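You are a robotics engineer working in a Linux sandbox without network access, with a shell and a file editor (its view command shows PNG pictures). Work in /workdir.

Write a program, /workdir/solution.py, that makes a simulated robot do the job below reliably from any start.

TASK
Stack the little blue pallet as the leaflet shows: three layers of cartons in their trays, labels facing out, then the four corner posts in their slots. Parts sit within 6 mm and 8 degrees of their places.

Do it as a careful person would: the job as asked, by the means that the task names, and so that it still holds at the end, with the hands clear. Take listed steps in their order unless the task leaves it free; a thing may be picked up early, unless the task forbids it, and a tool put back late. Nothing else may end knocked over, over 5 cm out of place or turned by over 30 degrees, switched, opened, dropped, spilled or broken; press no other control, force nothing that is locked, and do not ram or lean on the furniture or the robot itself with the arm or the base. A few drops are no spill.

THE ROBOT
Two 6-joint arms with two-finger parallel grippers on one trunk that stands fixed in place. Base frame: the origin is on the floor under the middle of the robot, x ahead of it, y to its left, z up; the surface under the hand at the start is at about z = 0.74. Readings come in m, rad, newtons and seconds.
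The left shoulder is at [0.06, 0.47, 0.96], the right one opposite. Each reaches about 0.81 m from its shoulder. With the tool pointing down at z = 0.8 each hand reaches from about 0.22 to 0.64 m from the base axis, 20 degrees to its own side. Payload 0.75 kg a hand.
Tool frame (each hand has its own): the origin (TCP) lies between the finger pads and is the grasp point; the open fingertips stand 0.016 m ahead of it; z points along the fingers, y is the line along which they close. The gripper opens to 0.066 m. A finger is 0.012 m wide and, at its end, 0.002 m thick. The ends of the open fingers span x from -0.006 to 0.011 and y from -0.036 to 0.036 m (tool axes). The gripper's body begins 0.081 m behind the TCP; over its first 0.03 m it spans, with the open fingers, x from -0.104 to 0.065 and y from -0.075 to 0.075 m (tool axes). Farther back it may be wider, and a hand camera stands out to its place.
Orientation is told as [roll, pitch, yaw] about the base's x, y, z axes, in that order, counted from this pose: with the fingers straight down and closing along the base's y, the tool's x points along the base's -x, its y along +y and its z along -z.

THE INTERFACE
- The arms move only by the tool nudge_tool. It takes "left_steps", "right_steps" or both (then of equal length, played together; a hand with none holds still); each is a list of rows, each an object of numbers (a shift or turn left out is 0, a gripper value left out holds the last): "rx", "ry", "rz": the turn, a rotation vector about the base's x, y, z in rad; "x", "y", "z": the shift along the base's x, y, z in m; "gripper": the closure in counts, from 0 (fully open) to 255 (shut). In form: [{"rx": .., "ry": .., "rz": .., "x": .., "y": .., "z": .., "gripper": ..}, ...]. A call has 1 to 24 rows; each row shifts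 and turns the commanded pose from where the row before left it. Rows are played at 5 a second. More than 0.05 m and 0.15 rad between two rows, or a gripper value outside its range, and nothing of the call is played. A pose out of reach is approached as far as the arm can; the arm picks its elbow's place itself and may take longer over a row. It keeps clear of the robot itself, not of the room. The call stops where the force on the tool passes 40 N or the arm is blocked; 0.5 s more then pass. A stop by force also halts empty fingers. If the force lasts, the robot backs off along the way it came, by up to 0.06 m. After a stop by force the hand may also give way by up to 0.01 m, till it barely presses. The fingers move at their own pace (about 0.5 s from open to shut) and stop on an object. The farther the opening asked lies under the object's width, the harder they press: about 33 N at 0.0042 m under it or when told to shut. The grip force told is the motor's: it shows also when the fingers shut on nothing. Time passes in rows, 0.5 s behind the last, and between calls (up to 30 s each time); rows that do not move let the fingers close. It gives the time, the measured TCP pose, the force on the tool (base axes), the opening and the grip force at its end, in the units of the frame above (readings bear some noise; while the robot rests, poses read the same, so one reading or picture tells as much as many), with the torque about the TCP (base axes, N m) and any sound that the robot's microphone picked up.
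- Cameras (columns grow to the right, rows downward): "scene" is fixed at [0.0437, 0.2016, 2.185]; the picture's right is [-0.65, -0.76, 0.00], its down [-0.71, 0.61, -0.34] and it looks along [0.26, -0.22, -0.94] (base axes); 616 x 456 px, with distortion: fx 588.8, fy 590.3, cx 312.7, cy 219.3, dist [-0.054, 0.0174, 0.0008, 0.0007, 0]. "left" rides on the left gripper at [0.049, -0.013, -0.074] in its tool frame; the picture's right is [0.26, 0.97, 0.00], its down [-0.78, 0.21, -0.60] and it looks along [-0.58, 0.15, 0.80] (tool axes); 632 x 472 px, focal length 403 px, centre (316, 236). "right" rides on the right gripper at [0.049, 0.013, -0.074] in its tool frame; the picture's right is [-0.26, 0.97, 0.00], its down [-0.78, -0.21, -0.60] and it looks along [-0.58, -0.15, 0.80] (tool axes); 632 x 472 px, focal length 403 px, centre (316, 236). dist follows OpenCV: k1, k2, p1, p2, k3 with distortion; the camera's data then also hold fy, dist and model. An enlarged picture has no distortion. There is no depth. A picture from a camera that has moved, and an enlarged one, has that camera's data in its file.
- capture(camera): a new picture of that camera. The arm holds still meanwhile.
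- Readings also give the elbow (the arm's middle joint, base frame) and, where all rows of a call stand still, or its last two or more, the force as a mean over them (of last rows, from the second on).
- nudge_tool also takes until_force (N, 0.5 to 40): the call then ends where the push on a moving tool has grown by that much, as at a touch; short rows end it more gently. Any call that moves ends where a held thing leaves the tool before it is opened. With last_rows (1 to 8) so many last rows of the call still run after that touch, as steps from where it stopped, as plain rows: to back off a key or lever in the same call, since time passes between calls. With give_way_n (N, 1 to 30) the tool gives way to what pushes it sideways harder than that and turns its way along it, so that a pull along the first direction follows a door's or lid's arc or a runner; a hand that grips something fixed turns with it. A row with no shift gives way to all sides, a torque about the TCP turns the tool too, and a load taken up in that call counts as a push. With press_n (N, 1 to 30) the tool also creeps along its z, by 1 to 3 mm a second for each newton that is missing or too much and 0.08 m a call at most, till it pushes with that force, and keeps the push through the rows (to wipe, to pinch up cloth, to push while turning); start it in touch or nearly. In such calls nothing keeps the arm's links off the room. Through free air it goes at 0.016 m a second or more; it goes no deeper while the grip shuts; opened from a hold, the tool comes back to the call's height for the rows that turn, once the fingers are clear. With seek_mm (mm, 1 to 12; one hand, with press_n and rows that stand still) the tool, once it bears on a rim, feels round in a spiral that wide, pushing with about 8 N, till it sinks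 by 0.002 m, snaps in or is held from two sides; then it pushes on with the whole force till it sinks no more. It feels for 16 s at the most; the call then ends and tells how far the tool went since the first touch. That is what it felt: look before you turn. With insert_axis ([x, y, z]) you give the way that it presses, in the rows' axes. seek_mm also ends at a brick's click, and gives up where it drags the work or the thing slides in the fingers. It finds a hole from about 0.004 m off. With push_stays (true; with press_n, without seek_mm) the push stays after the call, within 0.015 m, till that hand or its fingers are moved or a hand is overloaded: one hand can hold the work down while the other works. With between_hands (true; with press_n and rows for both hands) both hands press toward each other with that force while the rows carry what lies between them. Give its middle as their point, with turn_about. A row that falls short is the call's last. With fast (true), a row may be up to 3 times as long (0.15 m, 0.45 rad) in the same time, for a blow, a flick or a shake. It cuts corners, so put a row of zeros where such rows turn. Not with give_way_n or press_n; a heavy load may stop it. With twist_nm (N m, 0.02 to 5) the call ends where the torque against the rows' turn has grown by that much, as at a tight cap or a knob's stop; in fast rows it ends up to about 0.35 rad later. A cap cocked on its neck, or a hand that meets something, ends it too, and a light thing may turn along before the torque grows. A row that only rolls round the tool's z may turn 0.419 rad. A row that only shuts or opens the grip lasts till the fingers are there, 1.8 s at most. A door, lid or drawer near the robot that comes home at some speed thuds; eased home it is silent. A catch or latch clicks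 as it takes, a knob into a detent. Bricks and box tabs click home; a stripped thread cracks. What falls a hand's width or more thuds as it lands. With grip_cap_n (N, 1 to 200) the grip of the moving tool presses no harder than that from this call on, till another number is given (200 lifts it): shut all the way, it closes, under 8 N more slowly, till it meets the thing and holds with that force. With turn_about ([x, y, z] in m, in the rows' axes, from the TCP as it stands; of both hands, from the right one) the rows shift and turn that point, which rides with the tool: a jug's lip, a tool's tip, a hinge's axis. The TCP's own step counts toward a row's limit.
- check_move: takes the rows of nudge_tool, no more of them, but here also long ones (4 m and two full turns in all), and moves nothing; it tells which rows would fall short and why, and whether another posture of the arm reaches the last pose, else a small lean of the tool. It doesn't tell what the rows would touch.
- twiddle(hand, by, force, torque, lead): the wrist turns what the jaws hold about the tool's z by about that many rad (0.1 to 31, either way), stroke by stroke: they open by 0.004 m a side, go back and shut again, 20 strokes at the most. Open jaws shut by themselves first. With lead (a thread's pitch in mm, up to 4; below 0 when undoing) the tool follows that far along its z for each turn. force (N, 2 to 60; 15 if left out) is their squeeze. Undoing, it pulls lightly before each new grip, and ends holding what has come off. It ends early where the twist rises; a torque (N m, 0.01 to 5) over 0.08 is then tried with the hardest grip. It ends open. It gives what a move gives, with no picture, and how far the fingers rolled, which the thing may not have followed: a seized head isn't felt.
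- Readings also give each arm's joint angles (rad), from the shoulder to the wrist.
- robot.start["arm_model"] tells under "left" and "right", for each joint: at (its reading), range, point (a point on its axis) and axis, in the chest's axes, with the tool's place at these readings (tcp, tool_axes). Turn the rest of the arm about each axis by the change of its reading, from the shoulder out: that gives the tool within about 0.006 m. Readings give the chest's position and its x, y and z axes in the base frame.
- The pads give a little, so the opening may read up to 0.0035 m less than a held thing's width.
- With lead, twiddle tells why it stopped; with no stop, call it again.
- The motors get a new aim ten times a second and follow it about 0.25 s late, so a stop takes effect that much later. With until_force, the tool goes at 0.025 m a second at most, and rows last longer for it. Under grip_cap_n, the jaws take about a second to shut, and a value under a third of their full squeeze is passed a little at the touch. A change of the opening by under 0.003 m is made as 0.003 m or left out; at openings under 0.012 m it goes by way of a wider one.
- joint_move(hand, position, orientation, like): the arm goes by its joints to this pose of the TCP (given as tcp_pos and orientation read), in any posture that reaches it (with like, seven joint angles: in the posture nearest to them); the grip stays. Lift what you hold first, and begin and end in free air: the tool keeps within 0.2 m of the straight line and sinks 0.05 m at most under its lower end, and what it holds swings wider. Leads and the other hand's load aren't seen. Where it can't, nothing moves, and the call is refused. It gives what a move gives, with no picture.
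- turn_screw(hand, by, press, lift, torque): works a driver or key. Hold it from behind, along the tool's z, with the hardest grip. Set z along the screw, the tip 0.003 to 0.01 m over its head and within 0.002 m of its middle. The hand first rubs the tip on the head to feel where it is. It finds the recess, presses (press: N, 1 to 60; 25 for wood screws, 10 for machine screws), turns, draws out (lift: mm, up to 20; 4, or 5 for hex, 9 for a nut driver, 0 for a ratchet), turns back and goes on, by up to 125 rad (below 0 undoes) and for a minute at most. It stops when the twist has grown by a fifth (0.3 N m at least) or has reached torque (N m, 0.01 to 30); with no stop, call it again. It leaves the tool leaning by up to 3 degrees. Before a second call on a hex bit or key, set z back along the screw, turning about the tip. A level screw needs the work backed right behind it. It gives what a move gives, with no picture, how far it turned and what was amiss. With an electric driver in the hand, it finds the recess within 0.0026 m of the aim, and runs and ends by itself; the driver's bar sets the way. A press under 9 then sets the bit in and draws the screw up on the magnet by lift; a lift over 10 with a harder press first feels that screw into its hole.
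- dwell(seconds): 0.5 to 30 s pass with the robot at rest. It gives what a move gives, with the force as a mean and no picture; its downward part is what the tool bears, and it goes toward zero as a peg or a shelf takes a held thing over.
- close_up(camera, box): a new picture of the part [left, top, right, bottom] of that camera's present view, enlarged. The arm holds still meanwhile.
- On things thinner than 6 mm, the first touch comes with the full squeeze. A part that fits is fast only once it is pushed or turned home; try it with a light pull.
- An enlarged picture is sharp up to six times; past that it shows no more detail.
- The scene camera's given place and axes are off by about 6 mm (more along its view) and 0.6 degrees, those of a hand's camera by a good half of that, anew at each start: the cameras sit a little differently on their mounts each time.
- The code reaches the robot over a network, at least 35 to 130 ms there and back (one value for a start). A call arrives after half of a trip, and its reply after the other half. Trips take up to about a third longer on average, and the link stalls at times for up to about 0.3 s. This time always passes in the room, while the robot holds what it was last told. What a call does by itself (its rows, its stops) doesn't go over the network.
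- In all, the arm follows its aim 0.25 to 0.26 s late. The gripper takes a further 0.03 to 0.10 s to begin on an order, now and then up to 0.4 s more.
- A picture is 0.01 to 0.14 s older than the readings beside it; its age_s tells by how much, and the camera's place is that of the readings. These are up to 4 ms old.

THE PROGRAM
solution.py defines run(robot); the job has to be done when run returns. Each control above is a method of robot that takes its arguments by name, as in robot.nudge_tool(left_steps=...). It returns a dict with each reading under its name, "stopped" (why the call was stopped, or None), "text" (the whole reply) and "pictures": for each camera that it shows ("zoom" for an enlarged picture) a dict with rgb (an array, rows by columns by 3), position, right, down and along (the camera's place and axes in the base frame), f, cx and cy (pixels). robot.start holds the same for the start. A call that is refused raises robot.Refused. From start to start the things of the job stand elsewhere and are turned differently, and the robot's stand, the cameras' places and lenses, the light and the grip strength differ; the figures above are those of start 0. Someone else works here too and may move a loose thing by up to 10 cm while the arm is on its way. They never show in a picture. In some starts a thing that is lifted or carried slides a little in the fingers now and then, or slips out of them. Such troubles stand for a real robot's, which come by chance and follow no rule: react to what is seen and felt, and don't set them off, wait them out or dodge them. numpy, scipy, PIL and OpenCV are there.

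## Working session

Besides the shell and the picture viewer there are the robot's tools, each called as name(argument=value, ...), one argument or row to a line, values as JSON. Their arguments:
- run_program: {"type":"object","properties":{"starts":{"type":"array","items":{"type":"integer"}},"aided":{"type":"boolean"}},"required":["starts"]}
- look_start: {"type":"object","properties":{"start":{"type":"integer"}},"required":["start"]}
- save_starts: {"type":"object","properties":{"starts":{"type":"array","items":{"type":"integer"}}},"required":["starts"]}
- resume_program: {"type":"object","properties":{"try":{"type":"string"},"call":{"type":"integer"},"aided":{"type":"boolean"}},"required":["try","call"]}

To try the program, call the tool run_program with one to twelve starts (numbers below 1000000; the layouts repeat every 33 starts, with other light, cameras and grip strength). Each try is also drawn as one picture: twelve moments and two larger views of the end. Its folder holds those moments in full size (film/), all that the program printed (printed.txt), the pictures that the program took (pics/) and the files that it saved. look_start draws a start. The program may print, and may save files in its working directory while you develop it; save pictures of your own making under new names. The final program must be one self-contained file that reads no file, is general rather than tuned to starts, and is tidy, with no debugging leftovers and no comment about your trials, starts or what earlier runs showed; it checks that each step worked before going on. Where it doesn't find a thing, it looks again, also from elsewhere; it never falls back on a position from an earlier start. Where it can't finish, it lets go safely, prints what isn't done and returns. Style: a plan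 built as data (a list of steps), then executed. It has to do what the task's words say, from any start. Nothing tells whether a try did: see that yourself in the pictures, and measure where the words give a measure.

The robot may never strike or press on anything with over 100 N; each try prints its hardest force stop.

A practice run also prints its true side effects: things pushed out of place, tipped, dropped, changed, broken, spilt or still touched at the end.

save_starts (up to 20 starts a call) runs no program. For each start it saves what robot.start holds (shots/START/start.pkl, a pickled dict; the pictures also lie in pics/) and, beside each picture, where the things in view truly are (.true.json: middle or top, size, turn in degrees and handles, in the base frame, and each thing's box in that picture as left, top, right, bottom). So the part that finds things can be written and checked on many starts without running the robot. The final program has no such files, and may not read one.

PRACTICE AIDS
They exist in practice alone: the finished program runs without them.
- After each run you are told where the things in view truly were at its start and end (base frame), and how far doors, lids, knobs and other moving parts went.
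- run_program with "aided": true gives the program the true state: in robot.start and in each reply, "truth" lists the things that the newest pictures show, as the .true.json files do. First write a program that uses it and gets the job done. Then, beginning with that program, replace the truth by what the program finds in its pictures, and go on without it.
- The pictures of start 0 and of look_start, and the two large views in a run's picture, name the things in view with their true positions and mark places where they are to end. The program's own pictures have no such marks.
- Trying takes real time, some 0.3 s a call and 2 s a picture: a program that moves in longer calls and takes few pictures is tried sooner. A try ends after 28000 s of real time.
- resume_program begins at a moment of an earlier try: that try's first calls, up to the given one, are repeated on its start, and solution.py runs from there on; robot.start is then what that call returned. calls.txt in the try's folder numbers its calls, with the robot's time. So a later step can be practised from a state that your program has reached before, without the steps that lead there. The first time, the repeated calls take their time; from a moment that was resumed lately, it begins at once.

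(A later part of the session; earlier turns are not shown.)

```bash
cd /workdir && cat src/09_job.py; cat dev/full.py; cat dev/build.py; cat dev/simall.sh; cat dev/sim.py
```

```text
# ---------------------------------------------------------------- the job

Slot = namedtuple("Slot", "kind pose under")
Step = namedtuple("Step", "name action slot")
LAYERS = (("brown", 1), ("yellow", -1), ("brown", 1))
ATTEMPTS = 8


def poses_for(body, slot):
    """The ways in which a body may sit in a slot; a carton has its label on the slot's +y side."""
    quarters = range(4) if body.kind == "tray" else [2 * (body.kind in CARTONS and body.label < 0)]
    return [slot.pose @ turn(Z, k * QUARTER) for k in quarters]


def misfit(body, slot):
    """How far a stacked body's middle is from its place, and by what angle it is turned."""
    middle = shift(*body.shape.corners().mean(0))
    twists = [twist_of(inverse(pose @ middle) @ body.seat() @ middle) for pose in poses_for(body, slot)]
    return min(((norm(twist[:3]), norm(twist[3:])) for twist in twists), key=lambda pair: pair[1])


def fits(body, slot, leeway):
    """Whether a body sits well: neatly with no leeway, just within the job's measure with a leeway of 1."""
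    distance, angle = misfit(body, slot)
    overhang = np.abs(carry(body.seat(), foot(body))[:, :2]).max() - body.shape.high[:, X].max()
    return (distance < (3.6 + 2 * leeway) * MM and angle < (4 + 3.5 * leeway) * DEG
            and (body.kind != "tray" or overhang < (1.1 + 2.9 * leeway) * MM))


class Job:
    """The steps of the plan. Each one looks at the state of things first, so it can be begun again."""

    def __init__(self, robot, slots):
        self.cell, self.slots = Cell(robot), slots
        self.planner = Planner(self.cell)
        self.handler = Handler(self.cell, self.planner)
        self.calibrated, self.placings = [], {id(slot): 0 for slot in slots}

    def take_stock(self):
        cell = self.cell
        cell.survey_from_above()
        for arm in 2 * list(cell.arms.values()):
            if arm not in self.calibrated:
                self.calibrated += [arm] * cell.calibrate(arm)
            if arm not in self.calibrated:
                cell.sweep()
        cell.sweep()
        if cell.pallet.lost or len(self.calibrated) < len(cell.arms):
            raise Setback("the pallet is not to be seen")

    def account_for_all(self):
        self.cell.glance()
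        if any(not body.searched for body in self.cell.missing()):
            self.cell.search()
        if self.cell.pallet.lost:
            self.cell.pallet.searched = False
            raise Setback("the pallet is not to be seen")

    def set_aside(self, moves):
        move = first_move(moves)
        self.handler.pick(move.arm, move.body, move.grasp)
        self.handler.set_down(move.arm, move.target)

    def fetch_pallet(self):
        cell, planner = self.cell, self.planner
        self.account_for_all()
        planner.choose_way()
        for _ in range(10):
            blockers = planner.blockers(planner.way)
            if not blockers:
                break
            self.set_aside(planner.stop_over(body) for body in blockers)
            self.account_for_all()
        if planner.blockers(planner.way) != []:
            raise Setback("the pallet's way is not clear")
        for goal in (planner.way[len(planner.way) // 2 - 1], planner.way[-1]):
            for _ in range(4):
                if apart(cell.pallet.pose(), goal) > 0.014:
                    self.handler.drag(first_move([planner.stroke(cell.pallet, goal)]))
        if apart(cell.pallet.pose(), planner.way[-1]) > 0.025:
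            raise Setback("the pallet does not come")
        planner.way = []

    def occupant(self, slot):
        near = [body for body in self.cell.load() if body.kind == slot.kind and misfit(body, slot)[0] < 0.025]
        return near[0] if near else None

    def holds(self, slot, leeway=1.0):
        return slot is None or self.occupant(slot) is not None and fits(self.occupant(slot), slot, leeway)

    def in_the_way(self, slot):
        """What has to come off the pallet before a slot can be worked on, in that order."""
        load, seated = self.cell.load(), [self.occupant(other) for other in self.slots]
        posts = [body for body in load if body.kind == "post"]
        above = [body for body in load if "post" not in (body.kind, slot.kind) and body is not self.occupant(slot)
                 and body.seat()[Z, 3] > slot.pose[Z, 3] + 1.5 * MM]
        lifts_tray = "tray" in [slot.kind] + [body.kind for body in above]
        return posts * lifts_tray + [body for body in load if body in above or body not in seated]

    def fill(self, slot):
        """Gets a part of the right kind into a slot, by way of the table if no single move does it."""
        cell, planner = self.cell, self.planner
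        for _ in range(20):
            if self.holds(slot, min(self.placings[id(slot)] / 8, 1)) or not self.holds(slot.under):
                return
            self.account_for_all()
            if self.in_the_way(slot):
                self.set_aside([planner.stop_over(self.in_the_way(slot)[0])])
                continue
            loose = [body for body in cell.present(cell.load()) if body.kind == slot.kind]
            loose.sort(key=lambda body: apart(body.pose(), cell.pallet.pose()))
            choice = [self.occupant(slot)] if self.occupant(slot) else loose
            targets = {body: [cell.pallet.pose() @ pose for pose in poses_for(body, slot)] for body in choice}
            moves = [planner.direct(body, targets[body]) for body in choice]
            move = cheapest([m._replace(cost=m.cost + 12 * apart(m.body.pose(), cell.pallet.pose())) for m in moves if m])
            if move is None:
                self.bring_nearer(choice, targets)
            elif slot.kind in CARTONS and abs(move.body.label) < LABEL_SURE:
                if not cell.read_label(move.body):
                    self.set_aside([planner.stop_over(move.body)])
            else:
                self.place(move, slot)
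        raise Setback(f"no {slot.kind} stays in its place")

    def bring_nearer(self, choice, targets):
        """Carries one of some parts to a better place, or else draws it nearer, or else clears the way to it."""
        planner = self.planner
        move = first(planner.stop_over(body, targets[body]) for body in choice)
        far = [body for body in choice if move is None and body.kind in CARTONS and body.parent is None]
        stroke = first(planner.draw_in(body) for body in far)
        if stroke is not None:
            self.handler.drag(stroke)
        else:
            self.set_aside(itertools.chain([move], map(planner.make_room, choice)))

    def place(self, move, slot):
        cell, handler = self.cell, self.handler
        seat = inverse(cell.pallet.pose()) @ move.target
        support = cell.pallet if slot.under is None else self.occupant(slot.under)
        put = {"tray": handler.stack_tray, "post": handler.insert_post}.get(slot.kind, handler.stack_carton)
        handler.pick(move.arm, move.body, move.grasp)
        put(move.arm, support, seat)
        self.placings[id(slot)] += 1
        cell.survey_stack(move.arm)

    def recover(self):
        """Gets the hands empty and up after a setback, and sees whether the stack has suffered."""
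        cell = self.cell
        for arm in cell.arms.values():
            if arm.held is not None and not grips(arm, arm.held):
                cell.lose(arm.held)
                arm.held = None
            if arm.held is None and arm.opening < 0.055:
                arm.grip(min(arm.opening + 0.014, WIDE_OPEN))
            cell.disengage(arm)
            if arm.held is not None:
                self.handler.set_down(arm, first_move([self.planner.stop_over(arm.held, holder=arm)]).target)
        if cell.load():
            cell.survey_stack(self.planner.builder)

    def stand_clear(self):
        for arm in self.cell.arms.values():
            self.cell.park(arm)

    def withdraw(self):
        """Ends safely when the job cannot be finished."""
        for arm in self.cell.arms.values():
            if arm.held is not None:
                self.handler.let_go(arm)
        self.stand_clear()


def make_plan():
    plan = [Step("find the parts", Job.take_stock, None), Step("draw the pallet within reach", Job.fetch_pallet, None)]
    tray = None
    for layer, (colour, mirror) in enumerate(LAYERS):
        floor = (DECK + layer * (TRAY_FLOOR + CARTON_HEIGHT)) * MM
        tray = Slot("tray", shift(z=floor), tray)
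        plan.append(Step(f"tray {layer + 1}", Job.fill, tray))
        for k in range(4):
            pose = turn(Z, -mirror * k * QUARTER) @ shift(mirror * 23 * MM, 43 * MM, floor + TRAY_FLOOR * MM)
            plan.append(Step(f"carton {k + 1} of layer {layer + 1}", Job.fill, Slot(colour, pose, tray)))
    for corner in range(4):
        plan.append(Step(f"post {corner + 1}", Job.fill, Slot("post", post_seat(corner, 76, SLOT_FLOOR), None)))
    return plan + [Step("stand clear", Job.stand_clear, None)]


def carry_out(job, step):
    trouble = None
    for _ in range(ATTEMPTS):
        try:
            if trouble is not None:
                job.recover()
            return step.action(job, *[step.slot] * (step.slot is not None))
        except (Setback, job.cell.robot.Refused, np.linalg.LinAlgError) as setback:
            trouble = setback
    raise GiveUp(trouble)


def run(robot):
    plan = make_plan()
    job, done = Job(robot, [step.slot for step in plan if step.slot]), 0
    try:
        for _ in range(3 * len(plan)):
            carry_out(job, plan[done])
            done = next((k for k in range(done + 1) if not job.holds(plan[k].slot)), done + 1)
            if done == len(plan):
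                print("The pallet is stacked.")
                return
        raise GiveUp("the stack keeps shifting")
    except GiveUp as reason:
        print(f"Stopped because {reason}. Not done: {', '.join(step.name for step in plan[done:])}.")
    with contextlib.suppress(Setback, robot.Refused):
        job.withdraw()
_run=run
def _wrap(cls,fn,before=None,after=None):
    f=getattr(cls,fn)
    def g(s,*a,**k):
        if before: before(s,*a,**k)
        r=f(s,*a,**k)
        if after: after(s,r,*a,**k)
        return r
    setattr(cls,fn,g)
def _gd(g): return 'tilt %.0f %s'%(lean(g.tool@DOWN)/DEG,'ROUGH' if g.rough else '')
_wrap(Handler,'pick',lambda s,arm,b,g:log('PICK',arm.hand,name(b),np.round(b.centre()[:2],2),_gd(g)),lambda s,r,arm,b,g:log('  gap %.1f'%(arm.opening/MM)))
_wrap(Handler,'set_down',lambda s,arm,t:log('SETDOWN',np.round(t[:2,3],2)))
_wrap(Handler,'sink',None,lambda s,r,arm,t,*a:log('    sink %.1f'%(r/MM),(s.offsets(arm,t).mean(0)@t[:3,:2])/MM))
_wrap(Cell,'survey_stack',None,lambda s,r,arm:log('  stack',*['%s%s'%(name(b),np.round([b.seat()[0,3]/MM,b.seat()[1,3]/MM,wrap(heading(b.seat()),QUARTER)/DEG],1)) for b in s.top_layer()]))
_wrap(Cell,'lose',lambda s,b:log('LOSE',name(b)))
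_wrap(Handler,'release',lambda s,arm,p,t:_STATE.update(b=arm.held),lambda s,r,arm,p,t:log('  released',name(_STATE['b']),mmdeg(inverse(p.pose()@_STATE.get('pl',np.eye(4)) if 0 else t)@_STATE['b'].pose())))
_wrap(Handler,'drag',lambda s,st:log('DRAG',st.arm.hand,name(st.body),st.body.centre()[:2]*1000,(st.tools[-1]-st.tools[0])[:2,3]*1000,'tilt %.0f'%(lean(st.tools[0]@DOWN)/DEG)),lambda s,r,st:log('DRAGGED',st.body.centre()[:2]*1000))
_wrap(Cell,'search',lambda s:log('SEARCH',[name(b) for b in s.missing()]),lambda s,r:log('SEARCHED',[name(b) for b in s.missing()]))
_wrap(Cell,'adopt',None,lambda s,r,v,b,g:log('ADOPT',name(b),r,g[:2,3]) if _STATE['pics']>8 else 0)
_co=carry_out
def _keep(job):
    with open('keep.pkl','ab') as f: _pk.dump((_STATE['calls'],_zl.compress(_pk.dumps(dict(s=snapshot(job.cell),step=_STATE['step'])),1)),f)
def carry_out(job,step):
    _STATE['job']=job; _STATE['step']=step.name; _keep(job); log('STEP',step.name); _co(job,step)
def _summary():
    job=_STATE['job']; out=[]
    for sl in job.slots:
        b=job.occupant(sl)
        out.append('-' if b is None else '%s%.1f'%(b.kind[0],misfit(b,sl)[0]/MM))
    print('worst',max([o[1:] for o in out]),'placed',sum(o!='-' for o in out),'| setbacks',_STATE.get('sb',0)); log('SUMMARY',*out)
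def body(robot):
    try: _run(robot)
    finally: _summary()
def run(robot): devrun(robot,body,2500)
import sys,glob
src=''.join(open(f).read() for f in sorted(glob.glob('/workdir/src/*.py')))
if sys.argv[1]!='final':
    src+=open('/workdir/dev/hook.py').read()+open('/workdir/dev/common.py').read()+open('/workdir/dev/'+sys.argv[1]+'.py').read()
compile(src,'solution.py','exec'); open('/workdir/solution.py','w').write(src); print(len(src.splitlines()),'lines')
cd /workdir; (timeout 570 python dev/sim.py "range(0,33,2)" > tmp/s0.txt 2>&1 &) ; timeout 570 python dev/sim.py "range(1,33,2)" > tmp/s1.txt 2>&1; while pgrep -f dev/sim.py >/dev/null; do sleep 2; done; cat tmp/s0.txt tmp/s1.txt | sort -n | sed -E 's/ ~?[lr][btyp][0-9]+ / /g; s/ ~?[lr][btyp][0-9]+ / /g;s/ ~?[lr][btyp][0-9]+ / /g' | cut -c1-200
# offline: run the real job logic on true layouts with ideal handling, without the robot
exec(open('/workdir/dev/lib.py').read())
racks=pickle.load(open('/workdir/tmp/racks.pkl','rb'))
def true_cell(s,cell=None,noise=0,rng=None):
    cell=cell or Cell(Stub(s)); _STATE['cell']=cell
    L={}
    for t in layout(s): L[(t['name'],round(t['centre'][0],2),round(t['centre'][1],2))]=t
    v=View(undistorted(cell.scene_picture),cell.overhead); v.classify(v.mat_tint())
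    C=[t for t in L.values() if 'carton' in t['name']]; ys=[]
    G=v.detect('pallet')+v.detect('tray')+v.detect('brown')+v.detect('yellow'); pairs=[]
    for g in G:
        t=min(L.values(),key=lambda t:norm(t['centre'][:2]-g[:2,3])); pairs.append(g[:2,3]-t['centre'][:2])
    off=np.median(pairs,0)
    for t in C:
        P=carry(upright(*(t['centre'][:2]+off),t['yaw']*DEG),grid((-30,-15,0,15,30),(-15,-9,9,15),(40,))*MM); px=v.project(P)[0]
        y,b=v.lookup(v.colours['yellow'],px).sum(),v.lookup(v.colours['brown'],px).sum(); ys.append((y-b)/(y+b+2)-t['centre'][1])
    yel=set(np.argsort(ys)[-4:])
    for t in L.values():
        kind='pallet' if 'pallet' in t['name'] else 'tray' if 'tray' in t['name'] else 'yellow' if C.index(t) in yel else 'brown'
        b=[b for b in cell.missing() if b.kind==kind]
        if not b: print('extra',t); continue
        b=b[0]; b.lost=False; b.local=upright(*t['centre'][:2],t['yaw']*DEG); b.label=-3
    for b,k in((cell.rack,'rack'),(cell.leaflet,'leaflet')):
        b.local=flattened(racks[s%33][k]); b.lost=False
    if cell.leaflet.local[0,3]<.5: cell.leaflet.local=upright(.71,0.03,0)
    return cell
def tag(arm,b,g): return f"{arm.hand[0]}{name(b)[0]}{name(b)[-2:].lstrip('wnyt')}{'R' if g.rough else ''}"
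OUT=[]
class Ideal(Handler):
    def pick(s,arm,b,g):
        s.tag=tag(arm,b,g); arm.reading=arm.reach(b.pose()@g.tool@STAND_OFF); b.attach(arm,inverse(g.square),np.zeros(6)); arm.held=b
    def put(s,arm,parent,pose,mark):
        b=arm.held; arm.held=None; b.attach(parent,pose if parent is None else inverse(parent.pose())@pose,np.zeros(6)); OUT.append(mark+s.tag); arm.reading=PARKED
    def set_down(s,arm,spot): s.put(arm,None,spot,'~')
    def stack_tray(s,arm,sup,seat): s.put(arm,sup,s.cell.pallet.pose()@seat,'')
    stack_carton=insert_post=stack_tray
    def drag(s,st):
        d=(st.tools[-1]-st.tools[0])[:3,3]; d*=1-.006/norm(d); st.body.local=shift(*d)@st.body.local
        OUT.append(f"DRAG-{st.arm.hand[0]}-{name(st.body)}({norm(d)*1000:.0f}mm,side{abs(d@st.body.local[:3,1])/norm(d):.1f},tilt{lean(st.tools[0]@DOWN)/DEG:.0f})" if st.body.kind!='pallet' else '>')
def simulate(s,prepare=None):
    t0=time.time(); OUT.clear(); plan=make_plan(); job=Job(Stub(s),[p.slot for p in plan if p.slot]); cell=true_cell(s,job.cell)
    job.handler=Ideal(cell,job.planner); job.account_for_all=lambda:0; cell.survey_stack=lambda a:0
    for a in cell.arms.values(): a.reading=PARKED
    if prepare: prepare(cell)
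    try:
        for p in plan[1:-1]: p.action(job,*[p.slot]*(p.slot is not None))
    except (Setback,GiveUp) as e: OUT.append(f'STUCK {p.name}: {e}')
    g=cell.pallet.pose(); print(s,'lost%d'%len(cell.missing()),'r%.3f'%apart(g,SHOULDERS['right']),*[o for o in OUT if o[0] in '~>DSl' or 'R' in o],'n',len(OUT),'t%.0f'%(time.time()-t0),flush=True)
    return job
if __name__=='__main__':
    for s in eval(sys.argv[1]): simulate(s)
```

```bash
cd /workdir && python dev/build.py full && cat dev/hook.py dev/common.py dev/lib.py dev/show.sh && (nohup python dev/sim.py "range(0,33,2)" > tmp/s0.txt 2>&1 &) ; cd /workdir; (nohup python dev/sim.py "range(1,33,2)" > tmp/s1.txt 2>&1 &) ; sleep 1; echo started
```

```text
2142 lines

# ======== development hook (never in the final program)
import threading as _th, os as _os, sys as _sys, faulthandler as _fh, pickle as _pk, time as _time, types as _types, zlib as _zl, traceback as _tb
np.set_printoptions(precision=2,suppress=True,linewidth=220)
def _dog(seconds):
    def bite():
        log('WATCHDOG'); 
        try: _fh.dump_traceback(file=_LOG)
        except Exception: pass
        print('WATCHDOG',flush=True); _os._exit(3)
    t=_th.Timer(seconds,bite); t.daemon=True; t.start()
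_LOG=None; _STATE=dict(clock=0,calls=0,pics=0,truth=None,cell=None,view=None,draw=None)
def log(*a):
    if _LOG: print('%6.1f c%d'%(_STATE['clock'],_STATE['calls']),*a,file=_LOG,flush=True)
    else: print(*a)
def name(b): return f"{b.kind}{_STATE['cell'].bodies.index(b)}"
def mmdeg(T): return twist_of(T)/doubt(1,1,1,1)
class _Robot:
    def __init__(s,r): s._r=r; s.start=r.start; s.Refused=r.Refused
    def __getattr__(s,k):
        f=getattr(s._r,k)
        def call(**kw):
            r=f(**kw); _STATE['calls']+=1; _STATE['clock']=r.get('clock',_STATE['clock'])
            if r.get('truth'): _STATE['truth']=r['truth']
            if r.get('stopped'): log('STOPPED',r['stopped'],r['text'][:500])
            elif 'sound' in r.get('text','') or 'thud' in r.get('text',''): log('SOUND',r['text'][-300:])
            for p in r.get('pictures',{}).values(): _STATE['pic']=p
            _STATE['reply']=r
            return r
        return call
def snapshot(cell):
    idx={id(n):i for i,n in enumerate(cell.belief.nodes)}; out=[]
    for n in cell.belief.nodes:
        d={k:v for k,v in n.__dict__.items() if k not in('belief','robot','mount','camera','parent','held')}
        d['parent']=idx.get(id(n.parent)); 
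        if isinstance(n,Arm): d['held']=idx.get(id(n.held))
        out.append(d)
    return dict(nodes=out,P=cell.belief.covariance.astype(np.float64),mat=cell.mat_tint,clock=_STATE['clock'],calls=_STATE['calls'])
def restore(cell,s):
    N=cell.belief.nodes
    for n,d in zip(N,s['nodes']):
        n.__dict__.update(d); n.parent=None if d['parent'] is None else N[d['parent']]
        if 'held' in d: n.held=None if d['held'] is None else N[d['held']]
    cell.belief.covariance=s['P'].copy(); cell.mat_tint=s['mat']
def _flush():
    v=_STATE['view']
    if v is not None and v._n:
        cv2.imwrite('v%03d.jpg'%v._n,v._im,[1,80]); _STATE['view']=None
def _install(files=True):
    ci=Cell.__init__
    def init(s,robot): ci(s,robot); _STATE['cell']=s
    Cell.__init__=init
    vc=View.classify
    def classify(v,mat):
        vc(v,mat)
        if files: _flush()
        _STATE['pics']+=1; v._n=_STATE['pics']; _STATE['view']=v
        im=v.rgb[:,:,::-1].copy(); im[v.hidden>0]=(im[v.hidden>0]*.7+[60,0,0]).astype(np.uint8); v._im=cv2.resize(im,None,fx=1.5,fy=1.5,interpolation=cv2.INTER_CUBIC)
        c=_STATE['cell']; cam=c.belief.nodes.index(v.camera)
        log('VIEW',v._n,'cam',{3:'left',7:'right'}.get(cam,'scene'))
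        if files:
            p={k:x for k,x in _STATE['pic'].items() if k!='rgb'}; p['png']=cv2.imencode('.png',v.rgb)[1]
            with open('snaps.pkl','ab') as f: _pk.dump((v._n,_zl.compress(_pk.dumps(dict(s=snapshot(c),cam=cam,pic=p,hidden=v.hidden,mat=mat,truth=_STATE['truth'])),1)),f)
    View.classify=classify
    cm=Cell.match
    def match(s,view,body,guess=None,max_reach=60):
        m=cm(s,view,body,guess,max_reach)
        if m is not None and hasattr(view,'_im'):
            ok=m.share>.55 and m.length>.04 and (m.support>.2 or body.in_hand()); S=view.edge_samples(body.shape,m.pose,s.scene([body]))
            if S is not None:
                for p in view.project(carry(m.pose,S.points))[0]: cv2.circle(view._im,tuple(np.round((p*1.5+.25)*8).astype(int).tolist()),9,(0,255,0) if ok else (0,0,255),-1,shift=3)
            log('   ',name(body).ljust(9),'ok' if ok else 'NO','sh %.2f su %.2f L %3d chi %4.1f'%(m.share,m.support,m.length/MM,m.surprise),mmdeg(inverse(body.pose())@m.pose))
        elif max_reach==60: log('   ',name(body),'no match')
        return m
    Cell.match=match
    si=Setback.__init__
    def sinit(s,*a): si(s,*a); log('SETBACK',*a); _STATE['sb']=_STATE.get('sb',0)+1
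    Setback.__init__=sinit
def report(cell):
    tr=_STATE['truth'] or []
    for b in cell.bodies:
        s=''
        if tr and not b.lost and b.kind not in('post','rack','leaflet'):
            t=min(tr,key=lambda t:norm(b.centre()-t['centre'])); s=f"err {(b.centre()-t['centre'])/MM} yaw {wrap(heading(b.pose())/DEG-t['yaw'],360/b.shape.symmetry):.1f}"
            if b.kind in CARTONS: s+=' label %.1f %s'%(b.label,'ok' if b.label*np.cos(heading(b.pose())-t['yaw']*DEG)<0 else 'WRONG' if b.label else '?')
        log(name(b).ljust(9),'LOST' if b.lost else '',b.centre()*1000,'%.1f'%(heading(b.pose())/DEG),s)
    for a in cell.arms.values():
        P=cell.belief.covariance
        log(a.hand,'off',a.offsets/DEG,'base',mmdeg(inverse(SHOULDERS[a.hand])@a.parent.local),'mount',mmdeg(inverse(camera_mount(a.hand))@a.mount.local),'lag',a.extra_lag.ravel()/DEG)
def devrun(robot,body,seconds):
    global _LOG
    _LOG=open('log.txt','w'); _dog(seconds); _install(); _STATE['truth']=robot.start.get('truth'); t=_time.time()
    try: body(_Robot(robot))
    except Exception: log(_tb.format_exc()); print(_tb.format_exc()[-600:])
    _flush()
    if _STATE['cell']: report(_STATE['cell'])
    print('real %.0f s, cpu %.0f s, %d pictures'%(_time.time()-t,_time.process_time(),_STATE['pics']))
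def truth_of(b):
    tr=_STATE['truth']; t=min(tr,key=lambda t:norm(b.centre()-t['centre'])); return t['centre'],t['yaw'],t['tilt']
def keep(cell):
    with open('keep.pkl','ab') as f: _pk.dump((_STATE['calls'],snapshot(cell)),f)
    log('KEEP')
def stock(robot):
    cell=Cell(robot); cell.survey_from_above()
    for arm in cell.arms.values(): cell.calibrate(arm)
    cell.sweep()
    return cell
def prepare(robot):
    cell=stock(robot)
    P=Planner(cell); H=Handler(cell,P); P.choose_way(); log('way',P.way[3][:2,3],P.way[-1][:2,3])
    for _ in range(6):
        B=P.blockers(P.way)
        if not B: break
        m=cheapest([P.stop_over(b) for b in B[:3]]); log('MOVE',m.arm.hand,name(m.body),m.cost,m.target[:2,3])
        H.pick(m.arm,m.body,m.grasp); H.set_down(m.arm,m.target)
    for goal in (P.way[3],P.way[-1]):
        for _ in range(3):
            if apart(cell.pallet.pose(),goal)<.012: break
            H.drag_pallet(goal); log('dragged',cell.pallet.centre(),heading(cell.pallet.pose())/DEG)
    P.way=[]
    return cell,P,H
def zoom(arm,point,fn,half=60):
    v=_STATE['view']; p=v.project(point[None])[0][0]; p=np.clip(p,[half,half*.75],[632-half,472-half*.75])
    im=arm.robot.close_up(camera=arm.hand,box=[int(p[0]-half),int(p[1]-half*.75),int(p[0]+half),int(p[1]+half*.75)])['pictures']['zoom']['rgb']; cv2.imwrite(fn,im[:,:,::-1])
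import glob,pickle,json,os,zlib,sys,time
os.environ['OMP_NUM_THREADS']='1'
for _f in sorted(glob.glob('/workdir/src/*.py')): exec(compile(open(_f).read(),_f,'exec'))
exec(open('/workdir/dev/hook.py').read())
class Stub:
    class Refused(Exception): pass
    def __init__(s,start): s.start=pickle.load(open(f'/workdir/shots/{start%33}/start.pkl','rb'))
def layout(s):
    th={}
    for c in ['scene','left','right']:
        for t in json.load(open(f'/workdir/shots/{s}/pics/000_{c}.true.json'))['things']: th[(t['name'],tuple(t['centre']))]=t
    return list(th.values())
def snaps(run):
    out={}
    with open(glob.glob(f'/workdir/runs/{run}/snaps.pkl')[0],'rb') as f:
        for _ in range(5000):
            try: n,z=pickle.load(f); out[n]=z
            except Exception: break
    return out
def load_view(cell,z,state=True):
    d=pickle.loads(zlib.decompress(z))
    if state: restore(cell,d['s'])
    p=d['pic']; p['rgb']=cv2.imdecode(p['png'],1); v=View(p,cell.belief.nodes[d['cam']]); v.hidden=d['hidden']; _STATE['truth']=d['truth']; v.classify(d['mat']); return v,d
def undistorted(p):
    K=np.array([[p['f'],0,p['cx']-.5],[0,p['fy'],p['cy']-.5],[0,0,1]]); K2=K.copy(); K2[1,1]=p['f']
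    return dict(p,rgb=cv2.undistort(p['rgb'],K,np.array(p['dist'],float),None,K2))
def keeps(run):
    out=[]
    with open(f'/workdir/runs/{run}/keep.pkl','rb') as f:
        for _ in range(500):
            try: c,z=pickle.load(f); out.append((c,pickle.loads(zlib.decompress(z))))
            except Exception: break
    return out
def state(z): return pickle.loads(zlib.decompress(z))
#!/bin/bash
# show.sh run start [from to]: the main events of a log
awk -v a=${3:-0} -v b=${4:-99999} '$1>=a && $1<=b' /workdir/runs/$1_start$2/log.txt | grep -v -E '^ *[0-9.]+ c[0-9]+     |VIEW|  gap|^ *[0-9.]+ c[0-9]+ (pallet0|leaflet1|rack2|tray[0-9]|yellow[0-9]|brown[0-9]+|post[0-9]+|left|right) ' | cut -c1-${W:-120}
started
```

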